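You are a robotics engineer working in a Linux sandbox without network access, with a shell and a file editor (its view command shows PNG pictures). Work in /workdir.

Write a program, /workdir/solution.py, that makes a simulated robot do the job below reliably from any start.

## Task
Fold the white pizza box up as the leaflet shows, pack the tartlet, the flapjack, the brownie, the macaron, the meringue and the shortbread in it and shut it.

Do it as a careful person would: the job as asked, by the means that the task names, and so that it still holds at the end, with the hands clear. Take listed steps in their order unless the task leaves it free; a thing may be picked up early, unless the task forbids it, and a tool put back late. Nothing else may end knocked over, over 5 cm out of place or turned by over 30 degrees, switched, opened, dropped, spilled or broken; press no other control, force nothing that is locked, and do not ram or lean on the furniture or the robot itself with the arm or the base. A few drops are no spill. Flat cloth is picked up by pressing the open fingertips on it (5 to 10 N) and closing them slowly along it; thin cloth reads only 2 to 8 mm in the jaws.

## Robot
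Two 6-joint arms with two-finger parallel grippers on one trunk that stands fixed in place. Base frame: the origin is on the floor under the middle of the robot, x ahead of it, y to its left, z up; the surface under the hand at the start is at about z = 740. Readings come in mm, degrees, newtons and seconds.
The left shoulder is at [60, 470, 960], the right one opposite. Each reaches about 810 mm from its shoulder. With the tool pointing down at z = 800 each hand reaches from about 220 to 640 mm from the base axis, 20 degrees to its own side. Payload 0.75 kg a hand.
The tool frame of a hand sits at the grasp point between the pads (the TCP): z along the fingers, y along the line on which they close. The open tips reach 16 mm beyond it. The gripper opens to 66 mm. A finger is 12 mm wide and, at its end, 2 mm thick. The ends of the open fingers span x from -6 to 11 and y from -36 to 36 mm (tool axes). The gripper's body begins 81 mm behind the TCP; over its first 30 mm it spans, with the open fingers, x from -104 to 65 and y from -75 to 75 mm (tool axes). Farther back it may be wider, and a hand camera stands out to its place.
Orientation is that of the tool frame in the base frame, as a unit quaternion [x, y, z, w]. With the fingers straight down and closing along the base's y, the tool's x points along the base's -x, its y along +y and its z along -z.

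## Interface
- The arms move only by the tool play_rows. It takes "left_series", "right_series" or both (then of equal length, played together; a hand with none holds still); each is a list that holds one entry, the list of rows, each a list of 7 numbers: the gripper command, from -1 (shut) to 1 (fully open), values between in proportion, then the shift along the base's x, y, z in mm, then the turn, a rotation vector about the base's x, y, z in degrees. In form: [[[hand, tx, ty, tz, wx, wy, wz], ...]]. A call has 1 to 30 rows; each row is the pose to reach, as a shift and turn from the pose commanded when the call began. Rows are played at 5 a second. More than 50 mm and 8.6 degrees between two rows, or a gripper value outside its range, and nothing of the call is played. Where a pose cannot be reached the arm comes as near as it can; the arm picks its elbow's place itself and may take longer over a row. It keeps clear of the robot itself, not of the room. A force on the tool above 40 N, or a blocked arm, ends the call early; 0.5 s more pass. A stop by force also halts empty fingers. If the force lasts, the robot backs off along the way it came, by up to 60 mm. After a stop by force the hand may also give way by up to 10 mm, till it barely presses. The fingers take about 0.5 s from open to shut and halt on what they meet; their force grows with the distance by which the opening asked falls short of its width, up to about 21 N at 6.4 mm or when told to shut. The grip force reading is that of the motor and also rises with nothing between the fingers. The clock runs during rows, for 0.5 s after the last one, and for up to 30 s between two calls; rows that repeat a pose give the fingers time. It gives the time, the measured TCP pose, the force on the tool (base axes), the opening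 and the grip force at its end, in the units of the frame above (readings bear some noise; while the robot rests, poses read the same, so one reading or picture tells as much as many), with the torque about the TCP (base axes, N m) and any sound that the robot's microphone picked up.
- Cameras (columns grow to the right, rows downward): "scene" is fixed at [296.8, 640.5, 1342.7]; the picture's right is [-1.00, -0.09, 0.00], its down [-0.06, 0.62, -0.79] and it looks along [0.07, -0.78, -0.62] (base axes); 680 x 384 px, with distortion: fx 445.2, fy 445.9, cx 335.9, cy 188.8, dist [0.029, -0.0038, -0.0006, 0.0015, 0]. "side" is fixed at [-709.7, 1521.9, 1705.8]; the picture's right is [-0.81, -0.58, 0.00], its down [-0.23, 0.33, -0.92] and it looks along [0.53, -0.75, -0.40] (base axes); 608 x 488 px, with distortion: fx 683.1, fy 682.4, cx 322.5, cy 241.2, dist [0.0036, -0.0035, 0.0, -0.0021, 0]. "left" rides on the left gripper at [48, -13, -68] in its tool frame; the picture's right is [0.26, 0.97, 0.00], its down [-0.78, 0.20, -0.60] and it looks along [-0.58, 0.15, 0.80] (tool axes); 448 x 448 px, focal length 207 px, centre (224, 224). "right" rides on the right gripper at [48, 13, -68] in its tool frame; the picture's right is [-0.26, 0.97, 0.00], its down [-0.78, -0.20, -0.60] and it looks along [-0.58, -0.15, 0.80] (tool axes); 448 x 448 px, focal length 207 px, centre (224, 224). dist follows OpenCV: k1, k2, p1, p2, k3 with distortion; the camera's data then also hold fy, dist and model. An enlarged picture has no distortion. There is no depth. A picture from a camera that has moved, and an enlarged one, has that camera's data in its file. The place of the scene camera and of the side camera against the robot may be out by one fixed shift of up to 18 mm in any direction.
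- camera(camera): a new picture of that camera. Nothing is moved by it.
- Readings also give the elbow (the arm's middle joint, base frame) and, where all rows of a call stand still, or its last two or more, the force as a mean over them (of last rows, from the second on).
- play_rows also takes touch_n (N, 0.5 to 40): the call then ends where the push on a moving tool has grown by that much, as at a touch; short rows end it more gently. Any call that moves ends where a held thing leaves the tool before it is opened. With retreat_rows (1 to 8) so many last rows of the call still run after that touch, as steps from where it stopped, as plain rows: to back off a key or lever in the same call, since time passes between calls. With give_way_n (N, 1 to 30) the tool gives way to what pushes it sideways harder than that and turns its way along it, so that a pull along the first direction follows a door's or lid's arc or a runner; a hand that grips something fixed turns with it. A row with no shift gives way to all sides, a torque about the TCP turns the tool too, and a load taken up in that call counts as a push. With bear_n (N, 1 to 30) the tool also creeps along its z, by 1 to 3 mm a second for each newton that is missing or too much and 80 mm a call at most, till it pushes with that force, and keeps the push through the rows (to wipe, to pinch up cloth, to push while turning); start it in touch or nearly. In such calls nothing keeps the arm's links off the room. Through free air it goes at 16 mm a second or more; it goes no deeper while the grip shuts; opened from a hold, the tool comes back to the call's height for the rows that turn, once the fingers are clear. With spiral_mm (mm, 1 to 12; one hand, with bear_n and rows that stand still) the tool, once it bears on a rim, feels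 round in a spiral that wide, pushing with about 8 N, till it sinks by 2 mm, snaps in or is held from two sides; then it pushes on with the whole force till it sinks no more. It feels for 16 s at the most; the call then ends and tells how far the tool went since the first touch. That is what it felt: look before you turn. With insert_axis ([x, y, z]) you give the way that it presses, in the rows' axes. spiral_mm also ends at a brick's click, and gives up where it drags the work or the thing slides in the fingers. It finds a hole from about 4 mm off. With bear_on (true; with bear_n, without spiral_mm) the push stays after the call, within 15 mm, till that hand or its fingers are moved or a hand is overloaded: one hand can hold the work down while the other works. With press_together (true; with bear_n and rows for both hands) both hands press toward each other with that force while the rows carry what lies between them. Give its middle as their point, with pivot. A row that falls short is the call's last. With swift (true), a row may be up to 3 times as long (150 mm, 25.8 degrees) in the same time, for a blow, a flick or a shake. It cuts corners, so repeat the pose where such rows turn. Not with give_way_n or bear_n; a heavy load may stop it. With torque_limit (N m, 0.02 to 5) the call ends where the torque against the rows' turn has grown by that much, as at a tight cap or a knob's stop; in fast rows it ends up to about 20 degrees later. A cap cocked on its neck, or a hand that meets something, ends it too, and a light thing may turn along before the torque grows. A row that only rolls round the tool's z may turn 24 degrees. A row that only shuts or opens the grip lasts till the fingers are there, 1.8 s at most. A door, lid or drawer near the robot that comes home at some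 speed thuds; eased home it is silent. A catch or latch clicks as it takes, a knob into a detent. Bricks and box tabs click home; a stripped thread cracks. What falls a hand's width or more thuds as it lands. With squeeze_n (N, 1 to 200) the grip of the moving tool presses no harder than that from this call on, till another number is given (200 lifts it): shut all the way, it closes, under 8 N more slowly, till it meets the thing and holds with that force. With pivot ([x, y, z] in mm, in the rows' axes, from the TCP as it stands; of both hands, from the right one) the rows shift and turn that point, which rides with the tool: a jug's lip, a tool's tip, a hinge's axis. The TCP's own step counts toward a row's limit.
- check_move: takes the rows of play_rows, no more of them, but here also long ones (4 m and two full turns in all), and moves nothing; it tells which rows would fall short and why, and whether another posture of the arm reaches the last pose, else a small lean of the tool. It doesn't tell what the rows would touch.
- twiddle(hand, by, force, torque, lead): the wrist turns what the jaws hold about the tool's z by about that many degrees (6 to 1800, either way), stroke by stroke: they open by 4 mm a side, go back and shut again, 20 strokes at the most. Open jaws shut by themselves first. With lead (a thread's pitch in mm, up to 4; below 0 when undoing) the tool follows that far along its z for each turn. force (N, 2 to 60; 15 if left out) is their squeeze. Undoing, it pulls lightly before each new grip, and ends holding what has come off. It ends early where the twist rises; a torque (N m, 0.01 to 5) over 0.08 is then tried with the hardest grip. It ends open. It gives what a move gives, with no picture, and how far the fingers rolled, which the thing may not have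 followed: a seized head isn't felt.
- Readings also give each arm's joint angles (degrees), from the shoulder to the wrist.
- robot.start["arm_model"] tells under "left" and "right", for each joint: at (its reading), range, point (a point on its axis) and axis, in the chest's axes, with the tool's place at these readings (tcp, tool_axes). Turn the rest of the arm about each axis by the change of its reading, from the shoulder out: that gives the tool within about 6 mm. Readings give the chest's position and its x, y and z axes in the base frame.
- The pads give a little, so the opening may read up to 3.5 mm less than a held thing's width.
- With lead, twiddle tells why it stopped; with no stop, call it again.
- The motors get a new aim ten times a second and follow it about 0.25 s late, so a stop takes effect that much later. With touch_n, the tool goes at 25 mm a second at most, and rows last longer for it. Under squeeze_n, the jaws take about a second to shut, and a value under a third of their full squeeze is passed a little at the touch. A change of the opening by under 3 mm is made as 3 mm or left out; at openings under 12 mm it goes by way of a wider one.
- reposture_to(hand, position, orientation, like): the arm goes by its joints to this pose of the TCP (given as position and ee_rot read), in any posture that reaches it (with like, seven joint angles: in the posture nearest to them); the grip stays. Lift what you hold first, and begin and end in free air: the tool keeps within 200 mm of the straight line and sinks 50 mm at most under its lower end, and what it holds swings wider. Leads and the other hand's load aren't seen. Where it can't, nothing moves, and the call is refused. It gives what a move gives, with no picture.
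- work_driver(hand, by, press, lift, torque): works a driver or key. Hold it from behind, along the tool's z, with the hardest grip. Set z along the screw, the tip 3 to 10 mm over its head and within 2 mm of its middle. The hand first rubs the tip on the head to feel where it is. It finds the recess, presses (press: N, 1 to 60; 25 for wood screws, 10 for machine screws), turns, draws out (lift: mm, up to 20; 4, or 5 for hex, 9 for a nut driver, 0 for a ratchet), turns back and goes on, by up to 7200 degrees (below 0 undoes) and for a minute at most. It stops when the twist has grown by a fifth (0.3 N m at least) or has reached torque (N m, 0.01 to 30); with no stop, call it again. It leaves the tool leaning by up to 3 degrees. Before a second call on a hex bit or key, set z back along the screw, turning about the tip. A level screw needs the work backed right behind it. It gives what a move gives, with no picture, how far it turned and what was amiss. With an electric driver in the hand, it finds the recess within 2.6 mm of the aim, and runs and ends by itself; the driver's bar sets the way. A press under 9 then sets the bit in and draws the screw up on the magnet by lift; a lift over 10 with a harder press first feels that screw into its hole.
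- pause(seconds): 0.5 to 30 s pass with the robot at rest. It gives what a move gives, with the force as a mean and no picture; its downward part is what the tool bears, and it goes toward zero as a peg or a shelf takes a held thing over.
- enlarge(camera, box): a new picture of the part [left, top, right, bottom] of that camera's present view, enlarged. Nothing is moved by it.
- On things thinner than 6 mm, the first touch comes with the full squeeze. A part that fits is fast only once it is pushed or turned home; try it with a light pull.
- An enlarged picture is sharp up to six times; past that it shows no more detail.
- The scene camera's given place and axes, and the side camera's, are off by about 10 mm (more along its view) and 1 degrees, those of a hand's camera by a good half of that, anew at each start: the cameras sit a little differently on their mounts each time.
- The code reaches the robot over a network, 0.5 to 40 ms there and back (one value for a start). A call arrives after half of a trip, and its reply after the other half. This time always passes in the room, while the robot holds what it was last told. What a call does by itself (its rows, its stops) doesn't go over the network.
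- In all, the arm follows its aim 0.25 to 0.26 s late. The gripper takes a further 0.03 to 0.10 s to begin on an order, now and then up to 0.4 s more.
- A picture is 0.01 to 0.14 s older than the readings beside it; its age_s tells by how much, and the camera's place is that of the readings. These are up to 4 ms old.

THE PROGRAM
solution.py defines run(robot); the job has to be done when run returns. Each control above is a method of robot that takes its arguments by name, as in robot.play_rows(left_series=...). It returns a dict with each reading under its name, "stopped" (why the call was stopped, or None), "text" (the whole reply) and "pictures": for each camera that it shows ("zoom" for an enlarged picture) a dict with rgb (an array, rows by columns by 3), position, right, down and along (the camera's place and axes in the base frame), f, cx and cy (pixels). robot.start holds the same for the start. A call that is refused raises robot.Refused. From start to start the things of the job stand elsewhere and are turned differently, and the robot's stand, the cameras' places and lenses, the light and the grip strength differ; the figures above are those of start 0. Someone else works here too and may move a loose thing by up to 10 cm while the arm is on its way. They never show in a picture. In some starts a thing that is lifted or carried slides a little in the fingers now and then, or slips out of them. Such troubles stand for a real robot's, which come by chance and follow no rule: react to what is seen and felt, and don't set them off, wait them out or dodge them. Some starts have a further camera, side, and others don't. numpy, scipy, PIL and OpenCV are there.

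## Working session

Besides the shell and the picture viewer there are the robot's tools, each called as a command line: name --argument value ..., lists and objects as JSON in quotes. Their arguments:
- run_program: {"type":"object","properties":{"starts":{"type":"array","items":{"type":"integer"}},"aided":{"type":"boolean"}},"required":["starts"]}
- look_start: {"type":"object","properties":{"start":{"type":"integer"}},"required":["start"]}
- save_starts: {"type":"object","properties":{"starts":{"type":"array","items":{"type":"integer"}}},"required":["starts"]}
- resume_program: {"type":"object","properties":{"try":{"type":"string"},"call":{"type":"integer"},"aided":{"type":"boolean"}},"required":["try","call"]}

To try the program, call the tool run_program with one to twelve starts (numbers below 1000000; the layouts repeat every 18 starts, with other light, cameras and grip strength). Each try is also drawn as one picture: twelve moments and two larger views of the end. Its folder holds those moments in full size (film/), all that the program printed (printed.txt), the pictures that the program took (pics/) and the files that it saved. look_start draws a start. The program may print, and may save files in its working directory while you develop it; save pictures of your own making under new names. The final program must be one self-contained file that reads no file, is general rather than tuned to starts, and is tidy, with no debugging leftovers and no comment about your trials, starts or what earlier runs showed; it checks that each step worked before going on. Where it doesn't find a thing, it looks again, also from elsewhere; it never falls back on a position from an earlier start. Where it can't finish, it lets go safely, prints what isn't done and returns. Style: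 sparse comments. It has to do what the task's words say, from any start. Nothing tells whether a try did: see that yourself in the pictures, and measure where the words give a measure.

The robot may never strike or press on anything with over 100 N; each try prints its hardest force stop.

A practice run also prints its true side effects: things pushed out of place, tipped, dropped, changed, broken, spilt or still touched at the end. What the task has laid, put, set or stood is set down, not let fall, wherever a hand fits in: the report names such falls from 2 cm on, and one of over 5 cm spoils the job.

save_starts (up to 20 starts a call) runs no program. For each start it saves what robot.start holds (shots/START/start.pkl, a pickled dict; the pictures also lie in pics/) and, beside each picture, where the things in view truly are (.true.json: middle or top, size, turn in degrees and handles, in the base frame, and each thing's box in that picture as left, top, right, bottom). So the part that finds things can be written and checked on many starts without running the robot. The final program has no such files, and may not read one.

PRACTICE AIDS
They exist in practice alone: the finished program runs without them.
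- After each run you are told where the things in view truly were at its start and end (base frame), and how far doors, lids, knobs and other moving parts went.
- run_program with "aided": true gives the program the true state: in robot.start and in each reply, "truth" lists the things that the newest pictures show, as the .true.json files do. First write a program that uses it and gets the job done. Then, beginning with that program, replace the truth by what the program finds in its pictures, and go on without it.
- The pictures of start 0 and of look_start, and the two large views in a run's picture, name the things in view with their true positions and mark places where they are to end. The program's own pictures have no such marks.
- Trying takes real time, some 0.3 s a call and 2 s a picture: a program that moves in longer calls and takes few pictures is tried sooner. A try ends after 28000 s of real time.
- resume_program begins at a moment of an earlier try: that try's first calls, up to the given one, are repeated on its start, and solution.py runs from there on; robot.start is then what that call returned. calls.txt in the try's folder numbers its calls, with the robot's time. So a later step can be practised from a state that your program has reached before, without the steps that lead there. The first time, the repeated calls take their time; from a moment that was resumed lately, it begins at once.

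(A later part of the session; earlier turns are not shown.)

run_program --starts '[118,115,125,110,117,114,112,124,122,119,111,120]' --aided true

```text
start 118: the program ran to its end; ended at 597 s after 436 calls; force stops 0; side effects: none; picture: runs/100_start118/film.png
truly, at the start (base frame, mm): white pizza box middle [267.0, -233.0, 741.0], turned 173.0 degrees; tartlet middle [441.0, -21.0, 753.0], turned 27.0 degrees; white pizza box inside top [267.0, -234.0, 743.0], turned 173.0 degrees; flapjack middle [516.0, 12.0, 753.0], turned 111.0 degrees; brownie middle [407.0, 58.0, 754.0], turned 18.0 degrees; macaron middle [483.0, 91.0, 754.0], turned 30.0 degrees; meringue middle [374.0, 138.0, 754.0], turned 116.0 degrees; shortbread middle [449.0, 170.0, 752.0], turned 109.0 degrees; white pizza box left side middle [392.0, -249.0, 741.0], turned to 0.0 degrees (shut 90.0, open 0.0); white pizza box left front ear middle [408.0, -117.0, 741.0], turned to -0.0 degrees (shut 90.0, open 0.0); small baking tray middle [445.0, 75.0, 744.0], turned 23.0 degrees; white pizza box front wall middle [283.0, -103.0, 741.0], turned to -0.0 degrees (shut 90.0, open 0.0); white pizza box wall top middle [287.0, -76.0, 741.0], turned to 0.0 degrees (shut 90.0, open 0.0); box leaflet middle [602.0, -333.0, 873.0], turned -88.0 degrees; white pizza box inner wall middle [290.0, -49.0, 741.0], turned to 0.0 degrees (shut 90.0, open 0.0); white pizza box left back ear middle [375.0, -378.0, 741.0], turned to 0.0 degrees (shut 90.0, open 0.0)
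truly, at the end (base frame, mm): white pizza box middle [380.0, -311.0, 742.0], turned 170.0 degrees; tartlet middle [441.0, -21.0, 753.0], turned 27.0 degrees; white pizza box inside top [380.0, -313.0, 743.0], turned 170.0 degrees; flapjack middle [517.0, 12.0, 753.0], turned 111.0 degrees; brownie middle [407.0, 58.0, 754.0], turned 18.0 degrees; macaron middle [483.0, 91.0, 754.0], turned 30.0 degrees; meringue middle [374.0, 138.0, 754.0], turned 116.0 degrees; shortbread middle [449.0, 170.0, 752.0], turned 109.0 degrees; white pizza box left side middle [481.0, -329.0, 766.0], turned to 87.0 degrees (shut 90.0, open 0.0); white pizza box right side middle [256.0, -289.0, 742.0], turned to 0.4 degrees (shut 90.0, open 0.0); white pizza box front wall middle [403.0, -183.0, 742.0], turned to 0.6 degrees (shut 90.0, open 0.0); white pizza box back wall middle [357.0, -440.0, 741.0], turned to -0.0 degrees (shut 90.0, open 0.0); white pizza box left front ear middle [504.0, -199.0, 766.0], turned to 0.7 degrees (shut 90.0, open 0.0); white pizza box wall top middle [408.0, -156.0, 742.0], turned to -0.0 degrees (shut 90.0, open 0.0); white pizza box left back ear middle [462.0, -458.0, 765.0], turned to -7.7 degrees (shut 90.0, open 0.0); white pizza box right front ear middle [280.0, -159.0, 742.0], turned to 0.3 degrees (shut 90.0, open 0.0)
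truly, parts that move: white pizza box left side turns from 90 (shut) to 0 (open) degrees: 0 at the start, 0 to 146.9 on the way, 87 at the end; white pizza box left front ear turns from 90 (shut) to 0 (open) degrees: -0 at the start, -25 to 1.6 on the way, 0.7 at the end; white pizza box front wall turns from 90 (shut) to 0 (open) degrees: -0 at the start, -0 to 0.7 on the way, 0.6 at the end; white pizza box wall top turns from 90 (shut) to 0 (open) degrees: 0 at the start, -0.1 to 0 on the way, -0 at the end; white pizza box inner wall turns from 90 (shut) to 0 (open) degrees: 0 at the start, 0 to 0 on the way, -0 at the end; white pizza box left back ear turns from 90 (shut) to 0 (open) degrees: 0 at the start, -25.4 to 0.4 on the way, -7.7 at the end; white pizza box back wall turns from 90 (shut) to 0 (open) degrees: -0 at the start, -0 to 0.2 on the way, -0 at the end; white pizza box right side turns from 90 (shut) to 0 (open) degrees: 0 at the start, 0 to 0.4 on the way, 0.4 at the end
436 raise the side walls d(needs_of(flaps) or wishes)
    ~~~~~~~~~^^^^^^^^^^^^^^^^^^^^^^^^^^^
  File "solution.py", line 1508, in fold
    raise Failed(f'the {name} would not stay folded')
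<run_path>.Failed: the near wall would not stay folded

start 115: the program ran to its end; ended at 1569 s after 1096 calls; force stops 1, the hardest at 40 N; side effects: none; picture: runs/100_start115/film.png
truly, at the start (base frame, mm): white pizza box middle [376.0, -209.0, 741.0], turned -160.0 degrees; tartlet middle [419.0, 268.0, 753.0], turned -154.0 degrees; white pizza box inside top [377.0, -210.0, 743.0], turned -160.0 degrees; flapjack middle [343.0, 237.0, 753.0], turned -70.0 degrees; brownie middle [452.0, 188.0, 754.0], turned -163.0 degrees; macaron middle [376.0, 157.0, 754.0], turned -151.0 degrees; meringue middle [484.0, 109.0, 754.0], turned -65.0 degrees; shortbread middle [409.0, 78.0, 752.0], turned -72.0 degrees; white pizza box front wall middle [332.0, -86.0, 741.0], turned to -0.0 degrees (shut 90.0, open 0.0); white pizza box wall top middle [323.0, -60.0, 741.0], turned to -0.0 degrees (shut 90.0, open 0.0); white pizza box inner wall middle [314.0, -35.0, 741.0], turned to -0.0 degrees (shut 90.0, open 0.0); white pizza box right front ear middle [214.0, -126.0, 742.0], turned to -0.0 degrees (shut 90.0, open 0.0); small baking tray middle [414.0, 173.0, 744.0], turned -158.0 degrees; white pizza box right side middle [258.0, -251.0, 741.0], turned to -0.0 degrees (shut 90.0, open 0.0); white pizza box left front ear middle [450.0, -42.0, 741.0], turned to 0.0 degrees (shut 90.0, open 0.0); white pizza box left side middle [495.0, -166.0, 741.0], turned to 0.0 degrees (shut 90.0, open 0.0)
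truly, at the end (base frame, mm): white pizza box middle [306.0, -87.0, 741.0], turned 175.0 degrees; tartlet middle [349.0, -102.0, 752.0], turned 142.0 degrees; white pizza box inside top [306.0, -89.0, 743.0], turned 175.0 degrees; flapjack middle [282.0, -133.0, 752.0], turned -94.0 degrees; brownie middle [272.0, -22.0, 753.0], turned 175.0 degrees; macaron middle [353.0, -35.0, 753.0], turned 161.0 degrees; meringue middle [260.0, -80.0, 753.0], turned -137.0 degrees; shortbread middle [314.0, -66.0, 751.0], turned -95.0 degrees; small baking tray middle [416.0, 176.0, 744.0], turned -157.0 degrees; white pizza box wall top middle [315.0, 16.0, 790.0], turned to 78.3 degrees (shut 90.0, open 0.0); white pizza box back wall middle [297.0, -194.0, 766.0], turned to 87.7 degrees (shut 90.0, open 0.0); white pizza box left back ear middle [371.0, -197.0, 766.0], turned to 89.4 degrees (shut 90.0, open 0.0); white pizza box front wall middle [316.0, 19.0, 766.0], turned to 89.5 degrees (shut 90.0, open 0.0); white pizza box inner wall middle [315.0, 12.0, 767.0], turned to 100.7 degrees (shut 90.0, open 0.0); white pizza box lid flap middle [315.0, 8.0, 763.0], turned to 85.7 degrees (shut 90.0, open 0.0); white pizza box left front ear middle [387.0, 9.0, 766.0], turned to 89.6 degrees (shut 90.0, open 0.0)
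truly, parts that move: white pizza box front wall turns from 90 (shut) to 0 (open) degrees: -0 at the start, -0 to 91.4 on the way, 89.5 at the end; white pizza box wall top turns from 90 (shut) to 0 (open) degrees: -0 at the start, -0 to 97.5 on the way, 78.3 at the end; white pizza box inner wall turns from 90 (shut) to 0 (open) degrees: -0 at the start, -0 to 110.9 on the way, 100.7 at the end; white pizza box right front ear turns from 90 (shut) to 0 (open) degrees: -0 at the start, -34.8 to 142 on the way, 89.6 at the end; white pizza box right side turns from 90 (shut) to 0 (open) degrees: -0 at the start, -0 to 150.2 on the way, 88.7 at the end; white pizza box left front ear turns from 90 (shut) to 0 (open) degrees: 0 at the start, -13.5 to 141.3 on the way, 89.6 at the end; white pizza box left side turns from 90 (shut) to 0 (open) degrees: 0 at the start, 0 to 142.4 on the way, 88.6 at the end; white pizza box back wall turns from 90 (shut) to 0 (open) degrees: 0 at the start, -0.7 to 90.5 on the way, 87.7 at the end
#1096 end {'front': 89.5, 'rim': 78.3, 'inner': 100.7, 'nfea': 89.6, 'nwa': 88.7, 'ffea': 89.6, 'fwa': 88.6, 'back': 87.7, 'nbea': 89.4, 'lid': 94.1, 'fbea': 89.4, 'nwi': 94.1, 'flap': 85.7, 'fwi': 96.5}

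start 125: the program ran to its end; ended at 1859 s after 1215 calls; force stops 1, the hardest at 40 N; side effects: none; picture: runs/100_start125/film.png
truly, at the start (base frame, mm): white pizza box middle [414.0, -131.0, 741.0], turned 170.0 degrees; tartlet middle [579.0, 134.0, 753.0], turned 46.0 degrees; white pizza box inside top [414.0, -133.0, 743.0], turned 170.0 degrees; flapjack middle [639.0, 189.0, 753.0], turned 130.0 degrees; brownie middle [521.0, 198.0, 754.0], turned 37.0 degrees; macaron middle [582.0, 253.0, 754.0], turned 49.0 degrees; meringue middle [463.0, 262.0, 754.0], turned 135.0 degrees; shortbread middle [524.0, 317.0, 752.0], turned 128.0 degrees; white pizza box right side middle [290.0, -109.0, 741.0], turned to 0.0 degrees (shut 90.0, open 0.0); white pizza box right front ear middle [315.0, 21.0, 741.0], turned to -0.0 degrees (shut 90.0, open 0.0); white pizza box front wall middle [438.0, -3.0, 741.0], turned to -0.0 degrees (shut 90.0, open 0.0); white pizza box wall top middle [443.0, 24.0, 741.0], turned to 0.0 degrees (shut 90.0, open 0.0); white pizza box inner wall middle [448.0, 51.0, 741.0], turned to 0.0 degrees (shut 90.0, open 0.0); white pizza box right back ear middle [267.0, -237.0, 741.0], turned to 0.0 degrees (shut 90.0, open 0.0); white pizza box back wall middle [390.0, -260.0, 741.0], turned to -0.0 degrees (shut 90.0, open 0.0); white pizza box left side middle [538.0, -154.0, 741.0], turned to 0.0 degrees (shut 90.0, open 0.0)
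truly, at the end (base frame, mm): white pizza box middle [346.0, 2.0, 741.0], turned -175.0 degrees; tartlet middle [392.0, -10.0, 752.0], turned 7.0 degrees; white pizza box inside top [346.0, 1.0, 743.0], turned -175.0 degrees; flapjack middle [330.0, -47.0, 752.0], turned 95.0 degrees; brownie middle [295.0, 55.0, 753.0], turned 4.0 degrees; macaron middle [382.0, 61.0, 753.0], turned -6.0 degrees; meringue middle [299.0, 4.0, 753.0], turned 81.0 degrees; shortbread middle [345.0, 23.0, 751.0], turned 94.0 degrees; white pizza box wall top middle [336.0, 105.0, 790.0], turned to 82.2 degrees (shut 90.0, open 0.0); white pizza box front wall middle [336.0, 109.0, 766.0], turned to 89.4 degrees (shut 90.0, open 0.0); white pizza box inner wall middle [336.0, 102.0, 767.0], turned to 96.9 degrees (shut 90.0, open 0.0); white pizza box left front ear middle [408.0, 112.0, 766.0], turned to 89.6 degrees (shut 90.0, open 0.0); white pizza box right front ear middle [264.0, 98.0, 766.0], turned to 89.6 degrees (shut 90.0, open 0.0); white pizza box left side middle [447.0, 12.0, 766.0], turned to 88.9 degrees (shut 90.0, open 0.0); white pizza box right side middle [244.0, -7.0, 766.0], turned to 88.9 degrees (shut 90.0, open 0.0); white pizza box lid flap middle [378.0, -340.0, 839.0], turned to 69.7 degrees (shut 90.0, open 0.0)
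truly, parts that move: white pizza box right side turns from 90 (shut) to 0 (open) degrees: 0 at the start, 0 to 146.3 on the way, 88.9 at the end; white pizza box right front ear turns from 90 (shut) to 0 (open) degrees: -0 at the start, -27.8 to 148.1 on the way, 89.6 at the end; white pizza box front wall turns from 90 (shut) to 0 (open) degrees: -0 at the start, -0.1 to 90.8 on the way, 89.4 at the end; white pizza box wall top turns from 90 (shut) to 0 (open) degrees: 0 at the start, -0.1 to 97.2 on the way, 82.2 at the end; white pizza box inner wall turns from 90 (shut) to 0 (open) degrees: 0 at the start, -1.5 to 111.1 on the way, 96.9 at the end; white pizza box right back ear turns from 90 (shut) to 0 (open) degrees: 0 at the start, -27.8 to 140.3 on the way, 80.9 at the end; white pizza box back wall turns from 90 (shut) to 0 (open) degrees: -0 at the start, -0.1 to 6.3 on the way, 6.3 at the end; white pizza box left side turns from 90 (shut) to 0 (open) degrees: 0 at the start, 0 to 147.7 on the way, 88.9 at the end
1215 shut the lid  File "solution.py", line 2194, in shut
    Lid(bench).shut()
    ~~~~~~~~~~~~~~~^^
  File "solution.py", line 1920, in shut
    raise Failed('the lid would not stay shut')
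<run_path>.Failed: the lid would not stay shut

start 110: the program ran to its end; ended at 1561 s after 1085 calls; force stops 3, the hardest at 40 N; side effects: none; picture: runs/100_start110/film.png
truly, at the start (base frame, mm): white pizza box middle [505.0, -363.0, 741.0], turned 153.0 degrees; tartlet middle [656.0, 103.0, 753.0], turned 128.0 degrees; white pizza box inside top [504.0, -364.0, 743.0], turned 153.0 degrees; flapjack middle [610.0, 171.0, 753.0], turned -148.0 degrees; brownie middle [585.0, 54.0, 754.0], turned 119.0 degrees; macaron middle [539.0, 122.0, 754.0], turned 131.0 degrees; meringue middle [514.0, 6.0, 754.0], turned -143.0 degrees; shortbread middle [468.0, 74.0, 752.0], turned -150.0 degrees; white pizza box right front ear middle [452.0, -188.0, 741.0], turned to -0.0 degrees (shut 90.0, open 0.0); white pizza box right side middle [393.0, -306.0, 741.0], turned to 0.0 degrees (shut 90.0, open 0.0); white pizza box front wall middle [564.0, -246.0, 741.0], turned to -0.0 degrees (shut 90.0, open 0.0); white pizza box wall top middle [576.0, -221.0, 741.0], turned to 0.0 degrees (shut 90.0, open 0.0); white pizza box inner wall middle [588.0, -197.0, 741.0], turned to 0.0 degrees (shut 90.0, open 0.0); white pizza box right back ear middle [335.0, -423.0, 741.0], turned to 0.0 degrees (shut 90.0, open 0.0); white pizza box back wall middle [447.0, -480.0, 741.0], turned to -0.0 degrees (shut 90.0, open 0.0); white pizza box left front ear middle [677.0, -300.0, 741.0], turned to -0.0 degrees (shut 90.0, open 0.0)
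truly, at the end (base frame, mm): white pizza box middle [383.0, -217.0, 741.0], turned -155.0 degrees; tartlet middle [421.0, -213.0, 752.0], turned 128.0 degrees; white pizza box inside top [383.0, -218.0, 743.0], turned -155.0 degrees; flapjack middle [376.0, -269.0, 752.0], turned 117.0 degrees; brownie middle [311.0, -191.0, 753.0], turned 116.0 degrees; macaron middle [388.0, -151.0, 753.0], turned 83.0 degrees; meringue middle [327.0, -233.0, 753.0], turned 157.0 degrees; shortbread middle [372.0, -200.0, 751.0], turned 117.0 degrees; white pizza box back wall middle [429.0, -314.0, 766.0], turned to 87.2 degrees (shut 90.0, open 0.0); white pizza box right lid wing middle [297.0, -261.0, 775.0], turned to 93.4 degrees (shut 90.0, open 0.0); white pizza box right side middle [291.0, -260.0, 766.0], turned to 89.3 degrees (shut 90.0, open 0.0); white pizza box lid middle [386.0, -224.0, 794.0], turned to 90.2 degrees (shut 90.0, open 0.0); white pizza box left back ear middle [494.0, -279.0, 766.0], turned to 89.4 degrees (shut 90.0, open 0.0); small baking tray middle [551.0, 124.0, 744.0], turned 111.0 degrees; white pizza box right front ear middle [273.0, -154.0, 766.0], turned to 89.6 degrees (shut 90.0, open 0.0)
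truly, parts that move: white pizza box right front ear turns from 90 (shut) to 0 (open) degrees: -0 at the start, -25.2 to 141.4 on the way, 89.6 at the end; white pizza box right side turns from 90 (shut) to 0 (open) degrees: 0 at the start, 0 to 147.2 on the way, 89.3 at the end; white pizza box front wall turns from 90 (shut) to 0 (open) degrees: -0 at the start, -0.1 to 91 on the way, 89.5 at the end; white pizza box wall top turns from 90 (shut) to 0 (open) degrees: 0 at the start, -0.1 to 97.4 on the way, 81.4 at the end; white pizza box inner wall turns from 90 (shut) to 0 (open) degrees: 0 at the start, 0 to 110.5 on the way, 97.7 at the end; white pizza box right back ear turns from 90 (shut) to 0 (open) degrees: 0 at the start, -25.6 to 144.7 on the way, 89.4 at the end; white pizza box back wall turns from 90 (shut) to 0 (open) degrees: -0 at the start, -0.3 to 90.5 on the way, 87.2 at the end; white pizza box left front ear turns from 90 (shut) to 0 (open) degrees: -0 at the start, -27.8 to 140.6 on the way, 89.6 at the end
#1085 end {'nfea': 89.6, 'nwa': 89.3, 'front': 89.5, 'rim': 81.4, 'inner': 97.7, 'nbea': 89.4, 'back': 87.2, 'ffea': 89.6, 'lid': 90.2, 'nwi': 93.4, 'fbea': 89.4, 'fwi': 96.6, 'fwa': 88.8, 'flap': 88.8}

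start 117: the program ran to its end; ended at 1446 s after 1017 calls; force stops 1, the hardest at 44 N; side effects: none; picture: runs/100_start117/film.png
truly, at the start (base frame, mm): white pizza box middle [438.0, -298.0, 741.0], turned -166.0 degrees; tartlet middle [529.0, 70.0, 753.0], turned 108.0 degrees; white pizza box inside top [438.0, -299.0, 743.0], turned -166.0 degrees; flapjack middle [510.0, 149.0, 753.0], turned -168.0 degrees; brownie middle [446.0, 49.0, 754.0], turned 99.0 degrees; macaron middle [426.0, 128.0, 754.0], turned 111.0 degrees; meringue middle [363.0, 28.0, 754.0], turned -163.0 degrees; shortbread middle [343.0, 107.0, 752.0], turned -170.0 degrees; small baking tray middle [436.0, 89.0, 744.0], turned 104.0 degrees; white pizza box right front ear middle [284.0, -199.0, 741.0], turned to -0.0 degrees (shut 90.0, open 0.0); white pizza box wall top middle [400.0, -144.0, 741.0], turned to 0.0 degrees (shut 90.0, open 0.0); white pizza box inner wall middle [393.0, -118.0, 741.0], turned to 0.0 degrees (shut 90.0, open 0.0); white pizza box front wall middle [406.0, -171.0, 741.0], turned to -0.0 degrees (shut 90.0, open 0.0); white pizza box right side middle [316.0, -328.0, 741.0], turned to 0.0 degrees (shut 90.0, open 0.0); white pizza box left front ear middle [528.0, -139.0, 741.0], turned to -0.0 degrees (shut 90.0, open 0.0); white pizza box left side middle [560.0, -268.0, 741.0], turned to 0.0 degrees (shut 90.0, open 0.0)
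truly, at the end (base frame, mm): white pizza box middle [363.0, -171.0, 741.0], turned -163.0 degrees; tartlet middle [529.0, 70.0, 753.0], turned 108.0 degrees; white pizza box inside top [364.0, -173.0, 743.0], turned -163.0 degrees; flapjack middle [510.0, 149.0, 753.0], turned -168.0 degrees; brownie middle [446.0, 49.0, 754.0], turned 99.0 degrees; macaron middle [426.0, 128.0, 754.0], turned 111.0 degrees; meringue middle [363.0, 28.0, 754.0], turned -163.0 degrees; shortbread middle [343.0, 107.0, 752.0], turned -170.0 degrees; white pizza box lid middle [437.0, -417.0, 741.0], turned to -0.0 degrees (shut 90.0, open 0.0); white pizza box lid flap middle [467.0, -518.0, 761.0], turned to 78.2 degrees (shut 90.0, open 0.0); white pizza box right lid wing middle [326.0, -453.0, 742.0], turned to 0.1 degrees (shut 90.0, open 0.0); white pizza box left lid wing middle [529.0, -393.0, 760.0], turned to 93.6 degrees (shut 90.0, open 0.0); white pizza box back wall middle [401.0, -297.0, 741.0], turned to 0.0 degrees (shut 90.0, open 0.0); white pizza box right back ear middle [322.0, -295.0, 766.0], turned to 83.3 degrees (shut 90.0, open 0.0); white pizza box left back ear middle [466.0, -252.0, 766.0], turned to 84.2 degrees (shut 90.0, open 0.0); white pizza box right side middle [266.0, -201.0, 766.0], turned to 88.8 degrees (shut 90.0, open 0.0)
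truly, parts that move: white pizza box right front ear turns from 90 (shut) to 0 (open) degrees: -0 at the start, -23.3 to 141.6 on the way, 89.6 at the end; white pizza box wall top turns from 90 (shut) to 0 (open) degrees: 0 at the start, -0.1 to 97.4 on the way, 81.7 at the end; white pizza box inner wall turns from 90 (shut) to 0 (open) degrees: 0 at the start, -1.6 to 110.4 on the way, 97.3 at the end; white pizza box front wall turns from 90 (shut) to 0 (open) degrees: -0 at the start, -0 to 92 on the way, 89.5 at the end; white pizza box right side turns from 90 (shut) to 0 (open) degrees: 0 at the start, 0 to 146.4 on the way, 88.8 at the end; white pizza box left front ear turns from 90 (shut) to 0 (open) degrees: -0 at the start, -15.8 to 140.6 on the way, 89.6 at the end; white pizza box left side turns from 90 (shut) to 0 (open) degrees: 0 at the start, 0 to 143.3 on the way, 88.9 at the end; white pizza box right back ear turns from 90 (shut) to 0 (open) degrees: 0 at the start, -23.7 to 146 on the way, 83.3 at the end
1017 crease the wings and the flap d(needs_of(flaps) or wishes)
    ~~~~~~~~~^^^^^^^^^^^^^^^^^^^^^^^^^^^
  File "solution.py", line 1508, in fold
    raise Failed(f'the {name} would not stay folded')
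<run_path>.Failed: the near wing would not stay folded

start 114: the program ran to its end; ended at 1577 s after 1075 calls; force stops 1, the hardest at 40 N; side effects: none; picture: runs/100_start114/film.png
truly, at the start (base frame, mm): white pizza box middle [337.0, -252.0, 741.0], turned -171.0 degrees; tartlet middle [569.0, 24.0, 753.0], turned 81.0 degrees; white pizza box inside top [338.0, -254.0, 743.0], turned -171.0 degrees; flapjack middle [587.0, 104.0, 753.0], turned 165.0 degrees; brownie middle [485.0, 43.0, 754.0], turned 72.0 degrees; macaron middle [503.0, 123.0, 754.0], turned 84.0 degrees; meringue middle [401.0, 62.0, 754.0], turned 170.0 degrees; shortbread middle [419.0, 142.0, 752.0], turned 163.0 degrees; white pizza box front wall middle [317.0, -123.0, 741.0], turned to -0.0 degrees (shut 90.0, open 0.0); white pizza box left side middle [461.0, -233.0, 741.0], turned to 0.0 degrees (shut 90.0, open 0.0); white pizza box wall top middle [313.0, -96.0, 741.0], turned to 0.0 degrees (shut 90.0, open 0.0); white pizza box left front ear middle [441.0, -102.0, 741.0], turned to -0.0 degrees (shut 90.0, open 0.0); small baking tray middle [494.0, 83.0, 744.0], turned 77.0 degrees; white pizza box inner wall middle [309.0, -69.0, 741.0], turned to 0.0 degrees (shut 90.0, open 0.0); white pizza box right side middle [213.0, -271.0, 741.0], turned to 0.0 degrees (shut 90.0, open 0.0); white pizza box back wall middle [357.0, -381.0, 741.0], turned to -0.0 degrees (shut 90.0, open 0.0)
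truly, at the end (base frame, mm): white pizza box middle [322.0, -121.0, 741.0], turned 174.0 degrees; tartlet middle [366.0, -143.0, 752.0], turned 31.0 degrees; white pizza box inside top [322.0, -122.0, 743.0], turned 174.0 degrees; flapjack middle [301.0, -174.0, 752.0], turned 84.0 degrees; brownie middle [296.0, -62.0, 753.0], turned -6.0 degrees; macaron middle [370.0, -77.0, 753.0], turned 30.0 degrees; meringue middle [276.0, -120.0, 753.0], turned 89.0 degrees; shortbread middle [326.0, -109.0, 751.0], turned 69.0 degrees; white pizza box back wall middle [311.0, -227.0, 766.0], turned to 88.5 degrees (shut 90.0, open 0.0); white pizza box left back ear middle [385.0, -232.0, 766.0], turned to 89.5 degrees (shut 90.0, open 0.0); box leaflet middle [643.0, -338.0, 873.0], turned -96.0 degrees; white pizza box wall top middle [334.0, -18.0, 790.0], turned to 84.8 degrees (shut 90.0, open 0.0); small baking tray middle [495.0, 82.0, 744.0], turned 78.0 degrees; white pizza box right front ear middle [262.0, -10.0, 765.0], turned to 89.6 degrees (shut 90.0, open 0.0); white pizza box front wall middle [334.0, -14.0, 766.0], turned to 89.4 degrees (shut 90.0, open 0.0)
truly, parts that move: white pizza box front wall turns from 90 (shut) to 0 (open) degrees: -0 at the start, -0 to 91.3 on the way, 89.4 at the end; white pizza box left side turns from 90 (shut) to 0 (open) degrees: 0 at the start, 0 to 139.1 on the way, 89.3 at the end; white pizza box wall top turns from 90 (shut) to 0 (open) degrees: 0 at the start, -0.1 to 97.6 on the way, 84.8 at the end; white pizza box left front ear turns from 90 (shut) to 0 (open) degrees: -0 at the start, -6.8 to 142.9 on the way, 89.6 at the end; white pizza box inner wall turns from 90 (shut) to 0 (open) degrees: 0 at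 the start, -1 to 110.4 on the way, 94.3 at the end; white pizza box right side turns from 90 (shut) to 0 (open) degrees: 0 at the start, 0 to 151.6 on the way, 90.3 at the end; white pizza box back wall turns from 90 (shut) to 0 (open) degrees: -0 at the start, -0.6 to 90.5 on the way, 88.5 at the end; white pizza box right front ear turns from 90 (shut) to 0 (open) degrees: -0 at the start, -39.4 to 143.3 on the way, 89.6 at the end
#1075 end {'front': 89.4, 'fwa': 89.3, 'rim': 84.8, 'ffea': 89.6, 'inner': 94.3, 'nwa': 90.3, 'back': 88.5, 'nfea': 89.6, 'nbea': 89.5, 'lid': 93.3, 'nwi': 94.3, 'fbea': 89.5, 'fwi': 97.6, 'flap': 86.6}

start 112: the program ran to its end; ended at 1574 s after 1082 calls; force stops 0; side effects: none; picture: runs/100_start112/film.png
truly, at the start (base frame, mm): white pizza box middle [429.0, -202.0, 741.0], turned -169.0 degrees; tartlet middle [378.0, 247.0, 753.0], turned -175.0 degrees; white pizza box inside top [429.0, -204.0, 743.0], turned -169.0 degrees; flapjack middle [296.0, 246.0, 753.0], turned -91.0 degrees; brownie middle [379.0, 161.0, 754.0], turned 176.0 degrees; macaron middle [297.0, 160.0, 754.0], turned -172.0 degrees; meringue middle [380.0, 75.0, 754.0], turned -86.0 degrees; shortbread middle [298.0, 74.0, 752.0], turned -93.0 degrees; small baking tray middle [338.0, 160.0, 744.0], turned -179.0 degrees; white pizza box right front ear middle [281.0, -95.0, 741.0], turned to -0.0 degrees (shut 90.0, open 0.0); white pizza box inner wall middle [394.0, -20.0, 741.0], turned to 0.0 degrees (shut 90.0, open 0.0); white pizza box wall top middle [399.0, -47.0, 741.0], turned to 0.0 degrees (shut 90.0, open 0.0); white pizza box front wall middle [404.0, -74.0, 741.0], turned to -0.0 degrees (shut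 90.0, open 0.0); white pizza box right side middle [305.0, -225.0, 741.0], turned to 0.0 degrees (shut 90.0, open 0.0); white pizza box left front ear middle [527.0, -49.0, 741.0], turned to -0.0 degrees (shut 90.0, open 0.0); white pizza box right back ear middle [329.0, -353.0, 741.0], turned to 0.0 degrees (shut 90.0, open 0.0)
truly, at the end (base frame, mm): white pizza box middle [321.0, -121.0, 741.0], turned 175.0 degrees; tartlet middle [364.0, -139.0, 752.0], turned 179.0 degrees; white pizza box inside top [321.0, -123.0, 743.0], turned 175.0 degrees; flapjack middle [291.0, -174.0, 752.0], turned -94.0 degrees; brownie middle [289.0, -65.0, 753.0], turned 86.0 degrees; macaron middle [360.0, -72.0, 753.0], turned 137.0 degrees; meringue middle [267.0, -115.0, 753.0], turned -166.0 degrees; shortbread middle [318.0, -109.0, 751.0], turned -107.0 degrees; small baking tray middle [339.0, 161.0, 744.0], turned -180.0 degrees; white pizza box back wall middle [312.0, -228.0, 766.0], turned to 87.5 degrees (shut 90.0, open 0.0); white pizza box left back ear middle [387.0, -230.0, 766.0], turned to 89.4 degrees (shut 90.0, open 0.0); white pizza box right back ear middle [238.0, -218.0, 766.0], turned to 89.5 degrees (shut 90.0, open 0.0); white pizza box wall top middle [330.0, -18.0, 790.0], turned to 80.6 degrees (shut 90.0, open 0.0); white pizza box lid middle [321.0, -128.0, 786.0], turned to 94.3 degrees (shut 90.0, open 0.0)
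truly, parts that move: white pizza box right front ear turns from 90 (shut) to 0 (open) degrees: -0 at the start, -38.8 to 141.5 on the way, 89.6 at the end; white pizza box inner wall turns from 90 (shut) to 0 (open) degrees: 0 at the start, -1.6 to 110.5 on the way, 98.4 at the end; white pizza box wall top turns from 90 (shut) to 0 (open) degrees: 0 at the start, -0.1 to 97.8 on the way, 80.6 at the end; white pizza box front wall turns from 90 (shut) to 0 (open) degrees: -0 at the start, -0.1 to 90.7 on the way, 89.5 at the end; white pizza box right side turns from 90 (shut) to 0 (open) degrees: 0 at the start, 0 to 151.4 on the way, 88.9 at the end; white pizza box left front ear turns from 90 (shut) to 0 (open) degrees: -0 at the start, -30 to 143.3 on the way, 89.6 at the end; white pizza box right back ear turns from 90 (shut) to 0 (open) degrees: 0 at the start, -39.3 to 146.8 on the way, 89.5 at the end; white pizza box back wall turns from 90 (shut) to 0 (open) degrees: -0 at the start, -0.7 to 90.5 on the way, 87.5 at the end
#1082 end {'nfea': 89.6, 'inner': 98.4, 'rim': 80.6, 'front': 89.5, 'nwa': 88.9, 'ffea': 89.6, 'nbea': 89.5, 'back': 87.5, 'lid': 94.3, 'nwi': 95.4, 'fbea': 89.4, 'fwa': 88.9, 'flap': 85.4, 'fwi': 98.3}

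start 124: the program ran to its end; ended at 1483 s after 1010 calls; force stops 1, the hardest at 40 N; side effects: none; picture: runs/100_start124/film.png
truly, at the start (base frame, mm): white pizza box middle [380.0, -226.0, 741.0], turned -178.0 degrees; tartlet middle [435.0, 226.0, 753.0], turned 172.0 degrees; white pizza box inside top [380.0, -228.0, 743.0], turned -178.0 degrees; flapjack middle [355.0, 242.0, 753.0], turned -104.0 degrees; brownie middle [417.0, 141.0, 754.0], turned 163.0 degrees; macaron middle [337.0, 158.0, 754.0], turned 175.0 degrees; meringue middle [400.0, 57.0, 754.0], turned -99.0 degrees; shortbread middle [319.0, 74.0, 752.0], turned -106.0 degrees; small baking tray middle [377.0, 150.0, 744.0], turned 168.0 degrees; white pizza box front wall middle [375.0, -95.0, 741.0], turned to -0.0 degrees (shut 90.0, open 0.0); white pizza box wall top middle [374.0, -68.0, 741.0], turned to 0.0 degrees (shut 90.0, open 0.0); white pizza box right front ear middle [249.0, -99.0, 741.0], turned to -0.0 degrees (shut 90.0, open 0.0); white pizza box inner wall middle [373.0, -41.0, 741.0], turned to 0.0 degrees (shut 90.0, open 0.0); white pizza box right side middle [254.0, -231.0, 741.0], turned to 0.0 degrees (shut 90.0, open 0.0); white pizza box left front ear middle [500.0, -89.0, 741.0], turned to -0.0 degrees (shut 90.0, open 0.0); white pizza box left side middle [505.0, -221.0, 741.0], turned to 0.0 degrees (shut 90.0, open 0.0)
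truly, at the end (base frame, mm): white pizza box middle [324.0, -135.0, 741.0], turned 172.0 degrees; tartlet middle [365.0, -148.0, 752.0], turned 118.0 degrees; white pizza box inside top [324.0, -136.0, 743.0], turned 172.0 degrees; flapjack middle [297.0, -173.0, 752.0], turned -100.0 degrees; brownie middle [291.0, -57.0, 753.0], turned 80.0 degrees; macaron middle [372.0, -77.0, 753.0], turned 120.0 degrees; meringue middle [279.0, -106.0, 753.0], turned -152.0 degrees; shortbread middle [330.0, -101.0, 751.0], turned -100.0 degrees; small baking tray middle [377.0, 150.0, 744.0], turned 168.0 degrees; white pizza box back wall middle [309.0, -241.0, 766.0], turned to 87.1 degrees (shut 90.0, open 0.0); white pizza box left back ear middle [384.0, -248.0, 766.0], turned to 89.3 degrees (shut 90.0, open 0.0); white pizza box right back ear middle [236.0, -227.0, 765.0], turned to 89.4 degrees (shut 90.0, open 0.0); box leaflet middle [648.0, -342.0, 873.0], turned -91.0 degrees; white pizza box lid middle [323.0, -142.0, 796.0], turned to 89.1 degrees (shut 90.0, open 0.0); white pizza box wall top middle [339.0, -32.0, 790.0], turned to 83.5 degrees (shut 90.0, open 0.0)
truly, parts that move: white pizza box front wall turns from 90 (shut) to 0 (open) degrees: -0 at the start, -0.1 to 90.9 on the way, 89.4 at the end; white pizza box wall top turns from 90 (shut) to 0 (open) degrees: 0 at the start, -0.1 to 98.3 on the way, 83.5 at the end; white pizza box right front ear turns from 90 (shut) to 0 (open) degrees: -0 at the start, -29.7 to 147.4 on the way, 89.6 at the end; white pizza box inner wall turns from 90 (shut) to 0 (open) degrees: 0 at the start, 0 to 110.7 on the way, 95.6 at the end; white pizza box right side turns from 90 (shut) to 0 (open) degrees: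 0 at the start, 0 to 148.9 on the way, 90.8 at the end; white pizza box left front ear turns from 90 (shut) to 0 (open) degrees: -0 at the start, -16.9 to 141.2 on the way, 89.6 at the end; white pizza box left side turns from 90 (shut) to 0 (open) degrees: 0 at the start, 0 to 143.8 on the way, 88.9 at the end; white pizza box back wall turns from 90 (shut) to 0 (open) degrees: -0 at the start, -0.5 to 90.5 on the way, 87.1 at the end
#1010 end {'front': 89.4, 'rim': 83.5, 'nfea': 89.6, 'inner': 95.6, 'nwa': 90.8, 'ffea': 89.6, 'fwa': 88.9, 'back': 87.1, 'nbea': 89.4, 'fbea': 89.3, 'lid': 89.1, 'nwi': 94.4, 'fwi': 97.3, 'flap': 89.3}

start 122: the program ran to its end; ended at 1488 s after 1028 calls; force stops 0; side effects: none; picture: runs/100_start122/film.png
truly, at the start (base frame, mm): white pizza box middle [384.0, -169.0, 741.0], turned -176.0 degrees; tartlet middle [348.0, 98.0, 753.0], turned 14.0 degrees; white pizza box inside top [384.0, -171.0, 743.0], turned -176.0 degrees; flapjack middle [429.0, 112.0, 753.0], turned 98.0 degrees; brownie middle [333.0, 183.0, 754.0], turned 5.0 degrees; macaron middle [414.0, 197.0, 754.0], turned 17.0 degrees; meringue middle [319.0, 267.0, 754.0], turned 103.0 degrees; shortbread middle [399.0, 281.0, 752.0], turned 96.0 degrees; white pizza box front wall middle [376.0, -39.0, 741.0], turned to -0.0 degrees (shut 90.0, open 0.0); white pizza box wall top middle [374.0, -11.0, 741.0], turned to 0.0 degrees (shut 90.0, open 0.0); white pizza box inner wall middle [372.0, 15.0, 741.0], turned to 0.0 degrees (shut 90.0, open 0.0); white pizza box right front ear middle [250.0, -45.0, 741.0], turned to -0.0 degrees (shut 90.0, open 0.0); white pizza box right side middle [259.0, -177.0, 741.0], turned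 to 0.0 degrees (shut 90.0, open 0.0); white pizza box left front ear middle [501.0, -29.0, 741.0], turned to -0.0 degrees (shut 90.0, open 0.0); small baking tray middle [374.0, 190.0, 744.0], turned 10.0 degrees; white pizza box left side middle [509.0, -161.0, 741.0], turned to 0.0 degrees (shut 90.0, open 0.0)
truly, at the end (base frame, mm): white pizza box middle [354.0, -97.0, 741.0], turned 179.0 degrees; tartlet middle [397.0, -110.0, 752.0], turned -2.0 degrees; white pizza box inside top [354.0, -99.0, 743.0], turned 179.0 degrees; flapjack middle [332.0, -143.0, 752.0], turned 88.0 degrees; brownie middle [318.0, -35.0, 753.0], turned -6.0 degrees; macaron middle [396.0, -39.0, 753.0], turned -28.0 degrees; meringue middle [308.0, -86.0, 753.0], turned 72.0 degrees; shortbread middle [359.0, -76.0, 751.0], turned 89.0 degrees; small baking tray middle [374.0, 190.0, 744.0], turned 10.0 degrees; white pizza box back wall middle [352.0, -204.0, 766.0], turned to 88.9 degrees (shut 90.0, open 0.0); white pizza box wall top middle [355.0, 6.0, 790.0], turned to 78.2 degrees (shut 90.0, open 0.0); white pizza box right back ear middle [277.0, -200.0, 766.0], turned to 89.5 degrees (shut 90.0, open 0.0); white pizza box right front ear middle [283.0, 7.0, 766.0], turned to 89.6 degrees (shut 90.0, open 0.0); white pizza box front wall middle [356.0, 9.0, 766.0], turned to 89.5 degrees (shut 90.0, open 0.0); white pizza box left back ear middle [427.0, -202.0, 766.0], turned to 89.5 degrees (shut 90.0, open 0.0); white pizza box inner wall middle [355.0, 2.0, 767.0], turned to 100.8 degrees (shut 90.0, open 0.0)
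truly, parts that move: white pizza box front wall turns from 90 (shut) to 0 (open) degrees: -0 at the start, -0 to 91.5 on the way, 89.5 at the end; white pizza box wall top turns from 90 (shut) to 0 (open) degrees: 0 at the start, -0.1 to 80.4 on the way, 78.2 at the end; white pizza box inner wall turns from 90 (shut) to 0 (open) degrees: 0 at the start, 0 to 121.5 on the way, 100.8 at the end; white pizza box right front ear turns from 90 (shut) to 0 (open) degrees: -0 at the start, -26.7 to 148.7 on the way, 89.6 at the end; white pizza box right side turns from 90 (shut) to 0 (open) degrees: 0 at the start, 0 to 146 on the way, 88.6 at the end; white pizza box left front ear turns from 90 (shut) to 0 (open) degrees: -0 at the start, -16.9 to 140.5 on the way, 89.6 at the end; white pizza box left side turns from 90 (shut) to 0 (open) degrees: 0 at the start, 0 to 143.7 on the way, 88.7 at the end; white pizza box back wall turns from 90 (shut) to 0 (open) degrees: -0 at the start, -0.5 to 90.5 on the way, 88.9 at the end
#1028 end {'front': 89.5, 'rim': 78.2, 'inner': 100.8, 'nfea': 89.6, 'nwa': 88.6, 'ffea': 89.6, 'fwa': 88.7, 'back': 88.9, 'nbea': 89.5, 'lid': 93.0, 'fbea': 89.5, 'nwi': 94.5, 'fwi': 97.7, 'flap': 87.1}

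start 119: the program ran to its end; ended at 1481 s after 1010 calls; force stops 0; side effects: none; picture: runs/100_start119/film.png
truly, at the start (base frame, mm): white pizza box middle [422.0, -127.0, 741.0], turned -170.0 degrees; tartlet middle [345.0, 218.0, 753.0], turned -16.0 degrees; white pizza box inside top [422.0, -129.0, 743.0], turned -170.0 degrees; flapjack middle [421.0, 189.0, 753.0], turned 68.0 degrees; brownie middle [375.0, 299.0, 754.0], turned -25.0 degrees; macaron middle [451.0, 270.0, 754.0], turned -13.0 degrees; meringue middle [405.0, 379.0, 754.0], turned 73.0 degrees; shortbread middle [482.0, 350.0, 752.0], turned 66.0 degrees; white pizza box front wall middle [400.0, 2.0, 741.0], turned to -0.0 degrees (shut 90.0, open 0.0); white pizza box wall top middle [396.0, 29.0, 741.0], turned to 0.0 degrees (shut 90.0, open 0.0); white pizza box right front ear middle [276.0, -18.0, 741.0], turned to -0.0 degrees (shut 90.0, open 0.0); white pizza box inner wall middle [391.0, 55.0, 741.0], turned to 0.0 degrees (shut 90.0, open 0.0); white pizza box right side middle [298.0, -148.0, 741.0], turned to 0.0 degrees (shut 90.0, open 0.0); small baking tray middle [413.0, 284.0, 744.0], turned -20.0 degrees; white pizza box left front ear middle [524.0, 24.0, 741.0], turned to -0.0 degrees (shut 90.0, open 0.0); white pizza box left side middle [546.0, -106.0, 741.0], turned to 0.0 degrees (shut 90.0, open 0.0)
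truly, at the end (base frame, mm): white pizza box middle [359.0, -14.0, 741.0], turned 174.0 degrees; tartlet middle [398.0, -25.0, 752.0], turned -53.0 degrees; flapjack middle [327.0, -50.0, 752.0], turned 82.0 degrees; brownie middle [320.0, 59.0, 753.0], turned -98.0 degrees; macaron middle [404.0, 44.0, 753.0], turned -80.0 degrees; meringue middle [311.0, 7.0, 753.0], turned -24.0 degrees; shortbread middle [363.0, 14.0, 751.0], turned -97.0 degrees; small baking tray middle [413.0, 284.0, 744.0], turned -20.0 degrees; white pizza box wall top middle [371.0, 89.0, 790.0], turned to 82.6 degrees (shut 90.0, open 0.0); white pizza box right front ear middle [299.0, 97.0, 766.0], turned to 89.6 degrees (shut 90.0, open 0.0); white pizza box front wall middle [371.0, 92.0, 766.0], turned to 89.4 degrees (shut 90.0, open 0.0); white pizza box inner wall middle [371.0, 85.0, 767.0], turned to 96.5 degrees (shut 90.0, open 0.0); white pizza box lid flap middle [370.0, 81.0, 763.0], turned to 87.3 degrees (shut 90.0, open 0.0); white pizza box left front ear middle [443.0, 80.0, 766.0], turned to 89.6 degrees (shut 90.0, open 0.0); white pizza box lid middle [359.0, -20.0, 786.0], turned to 92.8 degrees (shut 90.0, open 0.0); white pizza box right side middle [258.0, -3.0, 766.0], turned to 89.4 degrees (shut 90.0, open 0.0)
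truly, parts that move: white pizza box front wall turns from 90 (shut) to 0 (open) degrees: -0 at the start, -0 to 91.1 on the way, 89.4 at the end; white pizza box wall top turns from 90 (shut) to 0 (open) degrees: 0 at the start, -0.1 to 97.4 on the way, 82.6 at the end; white pizza box right front ear turns from 90 (shut) to 0 (open) degrees: -0 at the start, -47.3 to 146.2 on the way, 89.6 at the end; white pizza box inner wall turns from 90 (shut) to 0 (open) degrees: 0 at the start, -1.6 to 110.3 on the way, 96.5 at the end; white pizza box right side turns from 90 (shut) to 0 (open) degrees: 0 at the start, 0 to 153.8 on the way, 89.4 at the end; white pizza box left front ear turns from 90 (shut) to 0 (open) degrees: -0 at the start, -17.4 to 142.4 on the way, 89.6 at the end; white pizza box left side turns from 90 (shut) to 0 (open) degrees: 0 at the start, 0 to 143.9 on the way, 88.8 at the end; white pizza box back wall turns from 90 (shut) to 0 (open) degrees: -0 at the start, -0.2 to 90.5 on the way, 89 at the end
#1010 end {'front': 89.4, 'rim': 82.6, 'nfea': 89.6, 'inner': 96.5, 'nwa': 89.3, 'ffea': 89.6, 'fwa': 88.8, 'back': 89.0, 'nbea': 89.5, 'lid': 92.8, 'nwi': 96.2, 'fbea': 89.5, 'fwi': 97.3, 'flap': 87.3}

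start 111: the program ran to its end; ended at 1465 s after 992 calls; force stops 1, the hardest at 40 N; side effects: none; picture: runs/100_start111/film.png
truly, at the start (base frame, mm): white pizza box middle [457.0, -161.0, 741.0], turned 172.0 degrees; tartlet middle [670.0, 144.0, 753.0], turned 84.0 degrees; white pizza box inside top [457.0, -162.0, 743.0], turned 172.0 degrees; flapjack middle [684.0, 225.0, 753.0], turned 168.0 degrees; brownie middle [586.0, 159.0, 754.0], turned 75.0 degrees; macaron middle [599.0, 240.0, 754.0], turned 87.0 degrees; meringue middle [501.0, 173.0, 754.0], turned 173.0 degrees; shortbread middle [515.0, 254.0, 752.0], turned 166.0 degrees; white pizza box right front ear middle [351.0, -12.0, 741.0], turned to -0.0 degrees (shut 90.0, open 0.0); white pizza box right side middle [333.0, -143.0, 741.0], turned to 0.0 degrees (shut 90.0, open 0.0); white pizza box front wall middle [475.0, -31.0, 741.0], turned to -0.0 degrees (shut 90.0, open 0.0); white pizza box wall top middle [479.0, -4.0, 741.0], turned to 0.0 degrees (shut 90.0, open 0.0); white pizza box inner wall middle [483.0, 22.0, 741.0], turned to 0.0 degrees (shut 90.0, open 0.0); white pizza box right back ear middle [315.0, -272.0, 741.0], turned to 0.0 degrees (shut 90.0, open 0.0); white pizza box left front ear middle [600.0, -47.0, 741.0], turned to -0.0 degrees (shut 90.0, open 0.0); white pizza box back wall middle [439.0, -290.0, 741.0], turned to -0.0 degrees (shut 90.0, open 0.0)
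truly, at the end (base frame, mm): white pizza box middle [333.0, -33.0, 741.0], turned -175.0 degrees; tartlet middle [369.0, -39.0, 752.0], turned 74.0 degrees; white pizza box inside top [333.0, -34.0, 743.0], turned -175.0 degrees; flapjack middle [313.0, -75.0, 752.0], turned 94.0 degrees; brownie middle [274.0, 24.0, 753.0], turned 6.0 degrees; macaron middle [369.0, 27.0, 753.0], turned 33.0 degrees; meringue middle [287.0, -29.0, 762.0], turned 106.0 degrees; shortbread middle [332.0, -13.0, 762.0], turned 95.0 degrees; white pizza box wall top middle [323.0, 70.0, 790.0], turned to 81.0 degrees (shut 90.0, open 0.0); white pizza box front wall middle [323.0, 74.0, 766.0], turned to 89.5 degrees (shut 90.0, open 0.0); white pizza box inner wall middle [324.0, 67.0, 767.0], turned to 98.0 degrees (shut 90.0, open 0.0); white pizza box left front ear middle [395.0, 77.0, 766.0], turned to 89.6 degrees (shut 90.0, open 0.0); white pizza box lid flap middle [324.0, 62.0, 763.0], turned to 85.4 degrees (shut 90.0, open 0.0); white pizza box right front ear middle [251.0, 64.0, 766.0], turned to 89.6 degrees (shut 90.0, open 0.0); small baking tray middle [592.0, 199.0, 744.0], turned 80.0 degrees
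truly, parts that move: white pizza box right front ear turns from 90 (shut) to 0 (open) degrees: -0 at the start, -22 to 150 on the way, 89.6 at the end; white pizza box right side turns from 90 (shut) to 0 (open) degrees: 0 at the start, 0 to 145.9 on the way, 89.6 at the end; white pizza box front wall turns from 90 (shut) to 0 (open) degrees: -0 at the start, -0.1 to 90.7 on the way, 89.5 at the end; white pizza box wall top turns from 90 (shut) to 0 (open) degrees: 0 at the start, 0 to 97.6 on the way, 81 at the end; white pizza box inner wall turns from 90 (shut) to 0 (open) degrees: 0 at the start, -1.6 to 111.2 on the way, 98 at the end; white pizza box right back ear turns from 90 (shut) to 0 (open) degrees: 0 at the start, -22.4 to 141.6 on the way, 89.4 at the end; white pizza box left front ear turns from 90 (shut) to 0 (open) degrees: -0 at the start, -29.4 to 144.7 on the way, 89.6 at the end; white pizza box back wall turns from 90 (shut) to 0 (open) degrees: -0 at the start, -0.2 to 90.5 on the way, 87.5 at the end
#992 end {'nfea': 89.6, 'nwa': 89.6, 'front': 89.5, 'rim': 81.0, 'inner': 98.0, 'nbea': 89.4, 'ffea': 89.6, 'back': 87.5, 'lid': 94.3, 'nwi': 94.4, 'fbea': 89.4, 'fwa': 89.2, 'fwi': 97.9, 'flap': 85.4}

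start 120: the program ran to its end; ended at 1482 s after 1021 calls; force stops 0; side effects: none; picture: runs/100_start120/film.png
truly, at the start (base frame, mm): white pizza box middle [354.0, -193.0, 741.0], turned 177.0 degrees; tartlet middle [574.0, 237.0, 753.0], turned 171.0 degrees; white pizza box inside top [354.0, -195.0, 743.0], turned 177.0 degrees; flapjack middle [494.0, 256.0, 753.0], turned -105.0 degrees; brownie middle [555.0, 154.0, 754.0], turned 162.0 degrees; macaron middle [475.0, 172.0, 754.0], turned 174.0 degrees; meringue middle [536.0, 70.0, 754.0], turned -100.0 degrees; shortbread middle [456.0, 88.0, 752.0], turned -107.0 degrees; white pizza box front wall middle [361.0, -62.0, 741.0], turned to -0.0 degrees (shut 90.0, open 0.0); white pizza box wall top middle [362.0, -35.0, 741.0], turned to 0.0 degrees (shut 90.0, open 0.0); white pizza box inner wall middle [364.0, -8.0, 741.0], turned to 0.0 degrees (shut 90.0, open 0.0); white pizza box right front ear middle [236.0, -54.0, 741.0], turned to -0.0 degrees (shut 90.0, open 0.0); white pizza box right side middle [229.0, -186.0, 741.0], turned to 0.0 degrees (shut 90.0, open 0.0); small baking tray middle [515.0, 163.0, 744.0], turned 167.0 degrees; white pizza box left front ear middle [486.0, -67.0, 741.0], turned to -0.0 degrees (shut 90.0, open 0.0); white pizza box left side middle [480.0, -200.0, 741.0], turned to 0.0 degrees (shut 90.0, open 0.0)
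truly, at the end (base frame, mm): white pizza box middle [319.0, -89.0, 741.0], turned -179.0 degrees; tartlet middle [362.0, -100.0, 752.0], turned 127.0 degrees; white pizza box inside top [319.0, -90.0, 743.0], turned -179.0 degrees; flapjack middle [299.0, -140.0, 752.0], turned -89.0 degrees; brownie middle [272.0, -32.0, 753.0], turned 90.0 degrees; macaron middle [357.0, -28.0, 753.0], turned 116.0 degrees; small baking tray middle [514.0, 162.0, 744.0], turned 167.0 degrees; white pizza box back wall middle [320.0, -196.0, 766.0], turned to 87.5 degrees (shut 90.0, open 0.0); white pizza box wall top middle [317.0, 15.0, 790.0], turned to 81.4 degrees (shut 90.0, open 0.0); white pizza box right back ear middle [246.0, -193.0, 766.0], turned to 89.4 degrees (shut 90.0, open 0.0); white pizza box left back ear middle [395.0, -191.0, 766.0], turned to 89.4 degrees (shut 90.0, open 0.0); white pizza box front wall middle [317.0, 18.0, 766.0], turned to 89.5 degrees (shut 90.0, open 0.0); white pizza box inner wall middle [317.0, 11.0, 767.0], turned to 97.7 degrees (shut 90.0, open 0.0); white pizza box right front ear middle [244.0, 13.0, 766.0], turned to 89.6 degrees (shut 90.0, open 0.0); white pizza box lid flap middle [317.0, 6.0, 763.0], turned to 85.4 degrees (shut 90.0, open 0.0); white pizza box left front ear middle [389.0, 16.0, 766.0], turned to 89.6 degrees (shut 90.0, open 0.0)
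truly, parts that move: white pizza box front wall turns from 90 (shut) to 0 (open) degrees: -0 at the start, -0 to 90.5 on the way, 89.5 at the end; white pizza box wall top turns from 90 (shut) to 0 (open) degrees: 0 at the start, -0.1 to 97.3 on the way, 81.4 at the end; white pizza box inner wall turns from 90 (shut) to 0 (open) degrees: 0 at the start, -0.1 to 110.5 on the way, 97.7 at the end; white pizza box right front ear turns from 90 (shut) to 0 (open) degrees: -0 at the start, -45.4 to 148.8 on the way, 89.6 at the end; white pizza box right side turns from 90 (shut) to 0 (open) degrees: 0 at the start, 0 to 153.3 on the way, 88.9 at the end; white pizza box left front ear turns from 90 (shut) to 0 (open) degrees: -0 at the start, -30.6 to 140.8 on the way, 89.6 at the end; white pizza box left side turns from 90 (shut) to 0 (open) degrees: 0 at the start, 0 to 149 on the way, 88.8 at the end; white pizza box back wall turns from 90 (shut) to 0 (open) degrees: -0 at the start, -0.4 to 90.5 on the way, 87.5 at the end
#1021 end {'front': 89.5, 'rim': 81.4, 'inner': 97.7, 'nfea': 89.6, 'nwa': 88.9, 'ffea': 89.6, 'fwa': 88.8, 'back': 87.5, 'nbea': 89.4, 'lid': 94.3, 'fbea': 89.4, 'nwi': 96.2, 'fwi': 97.2, 'flap': 85.4}
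```

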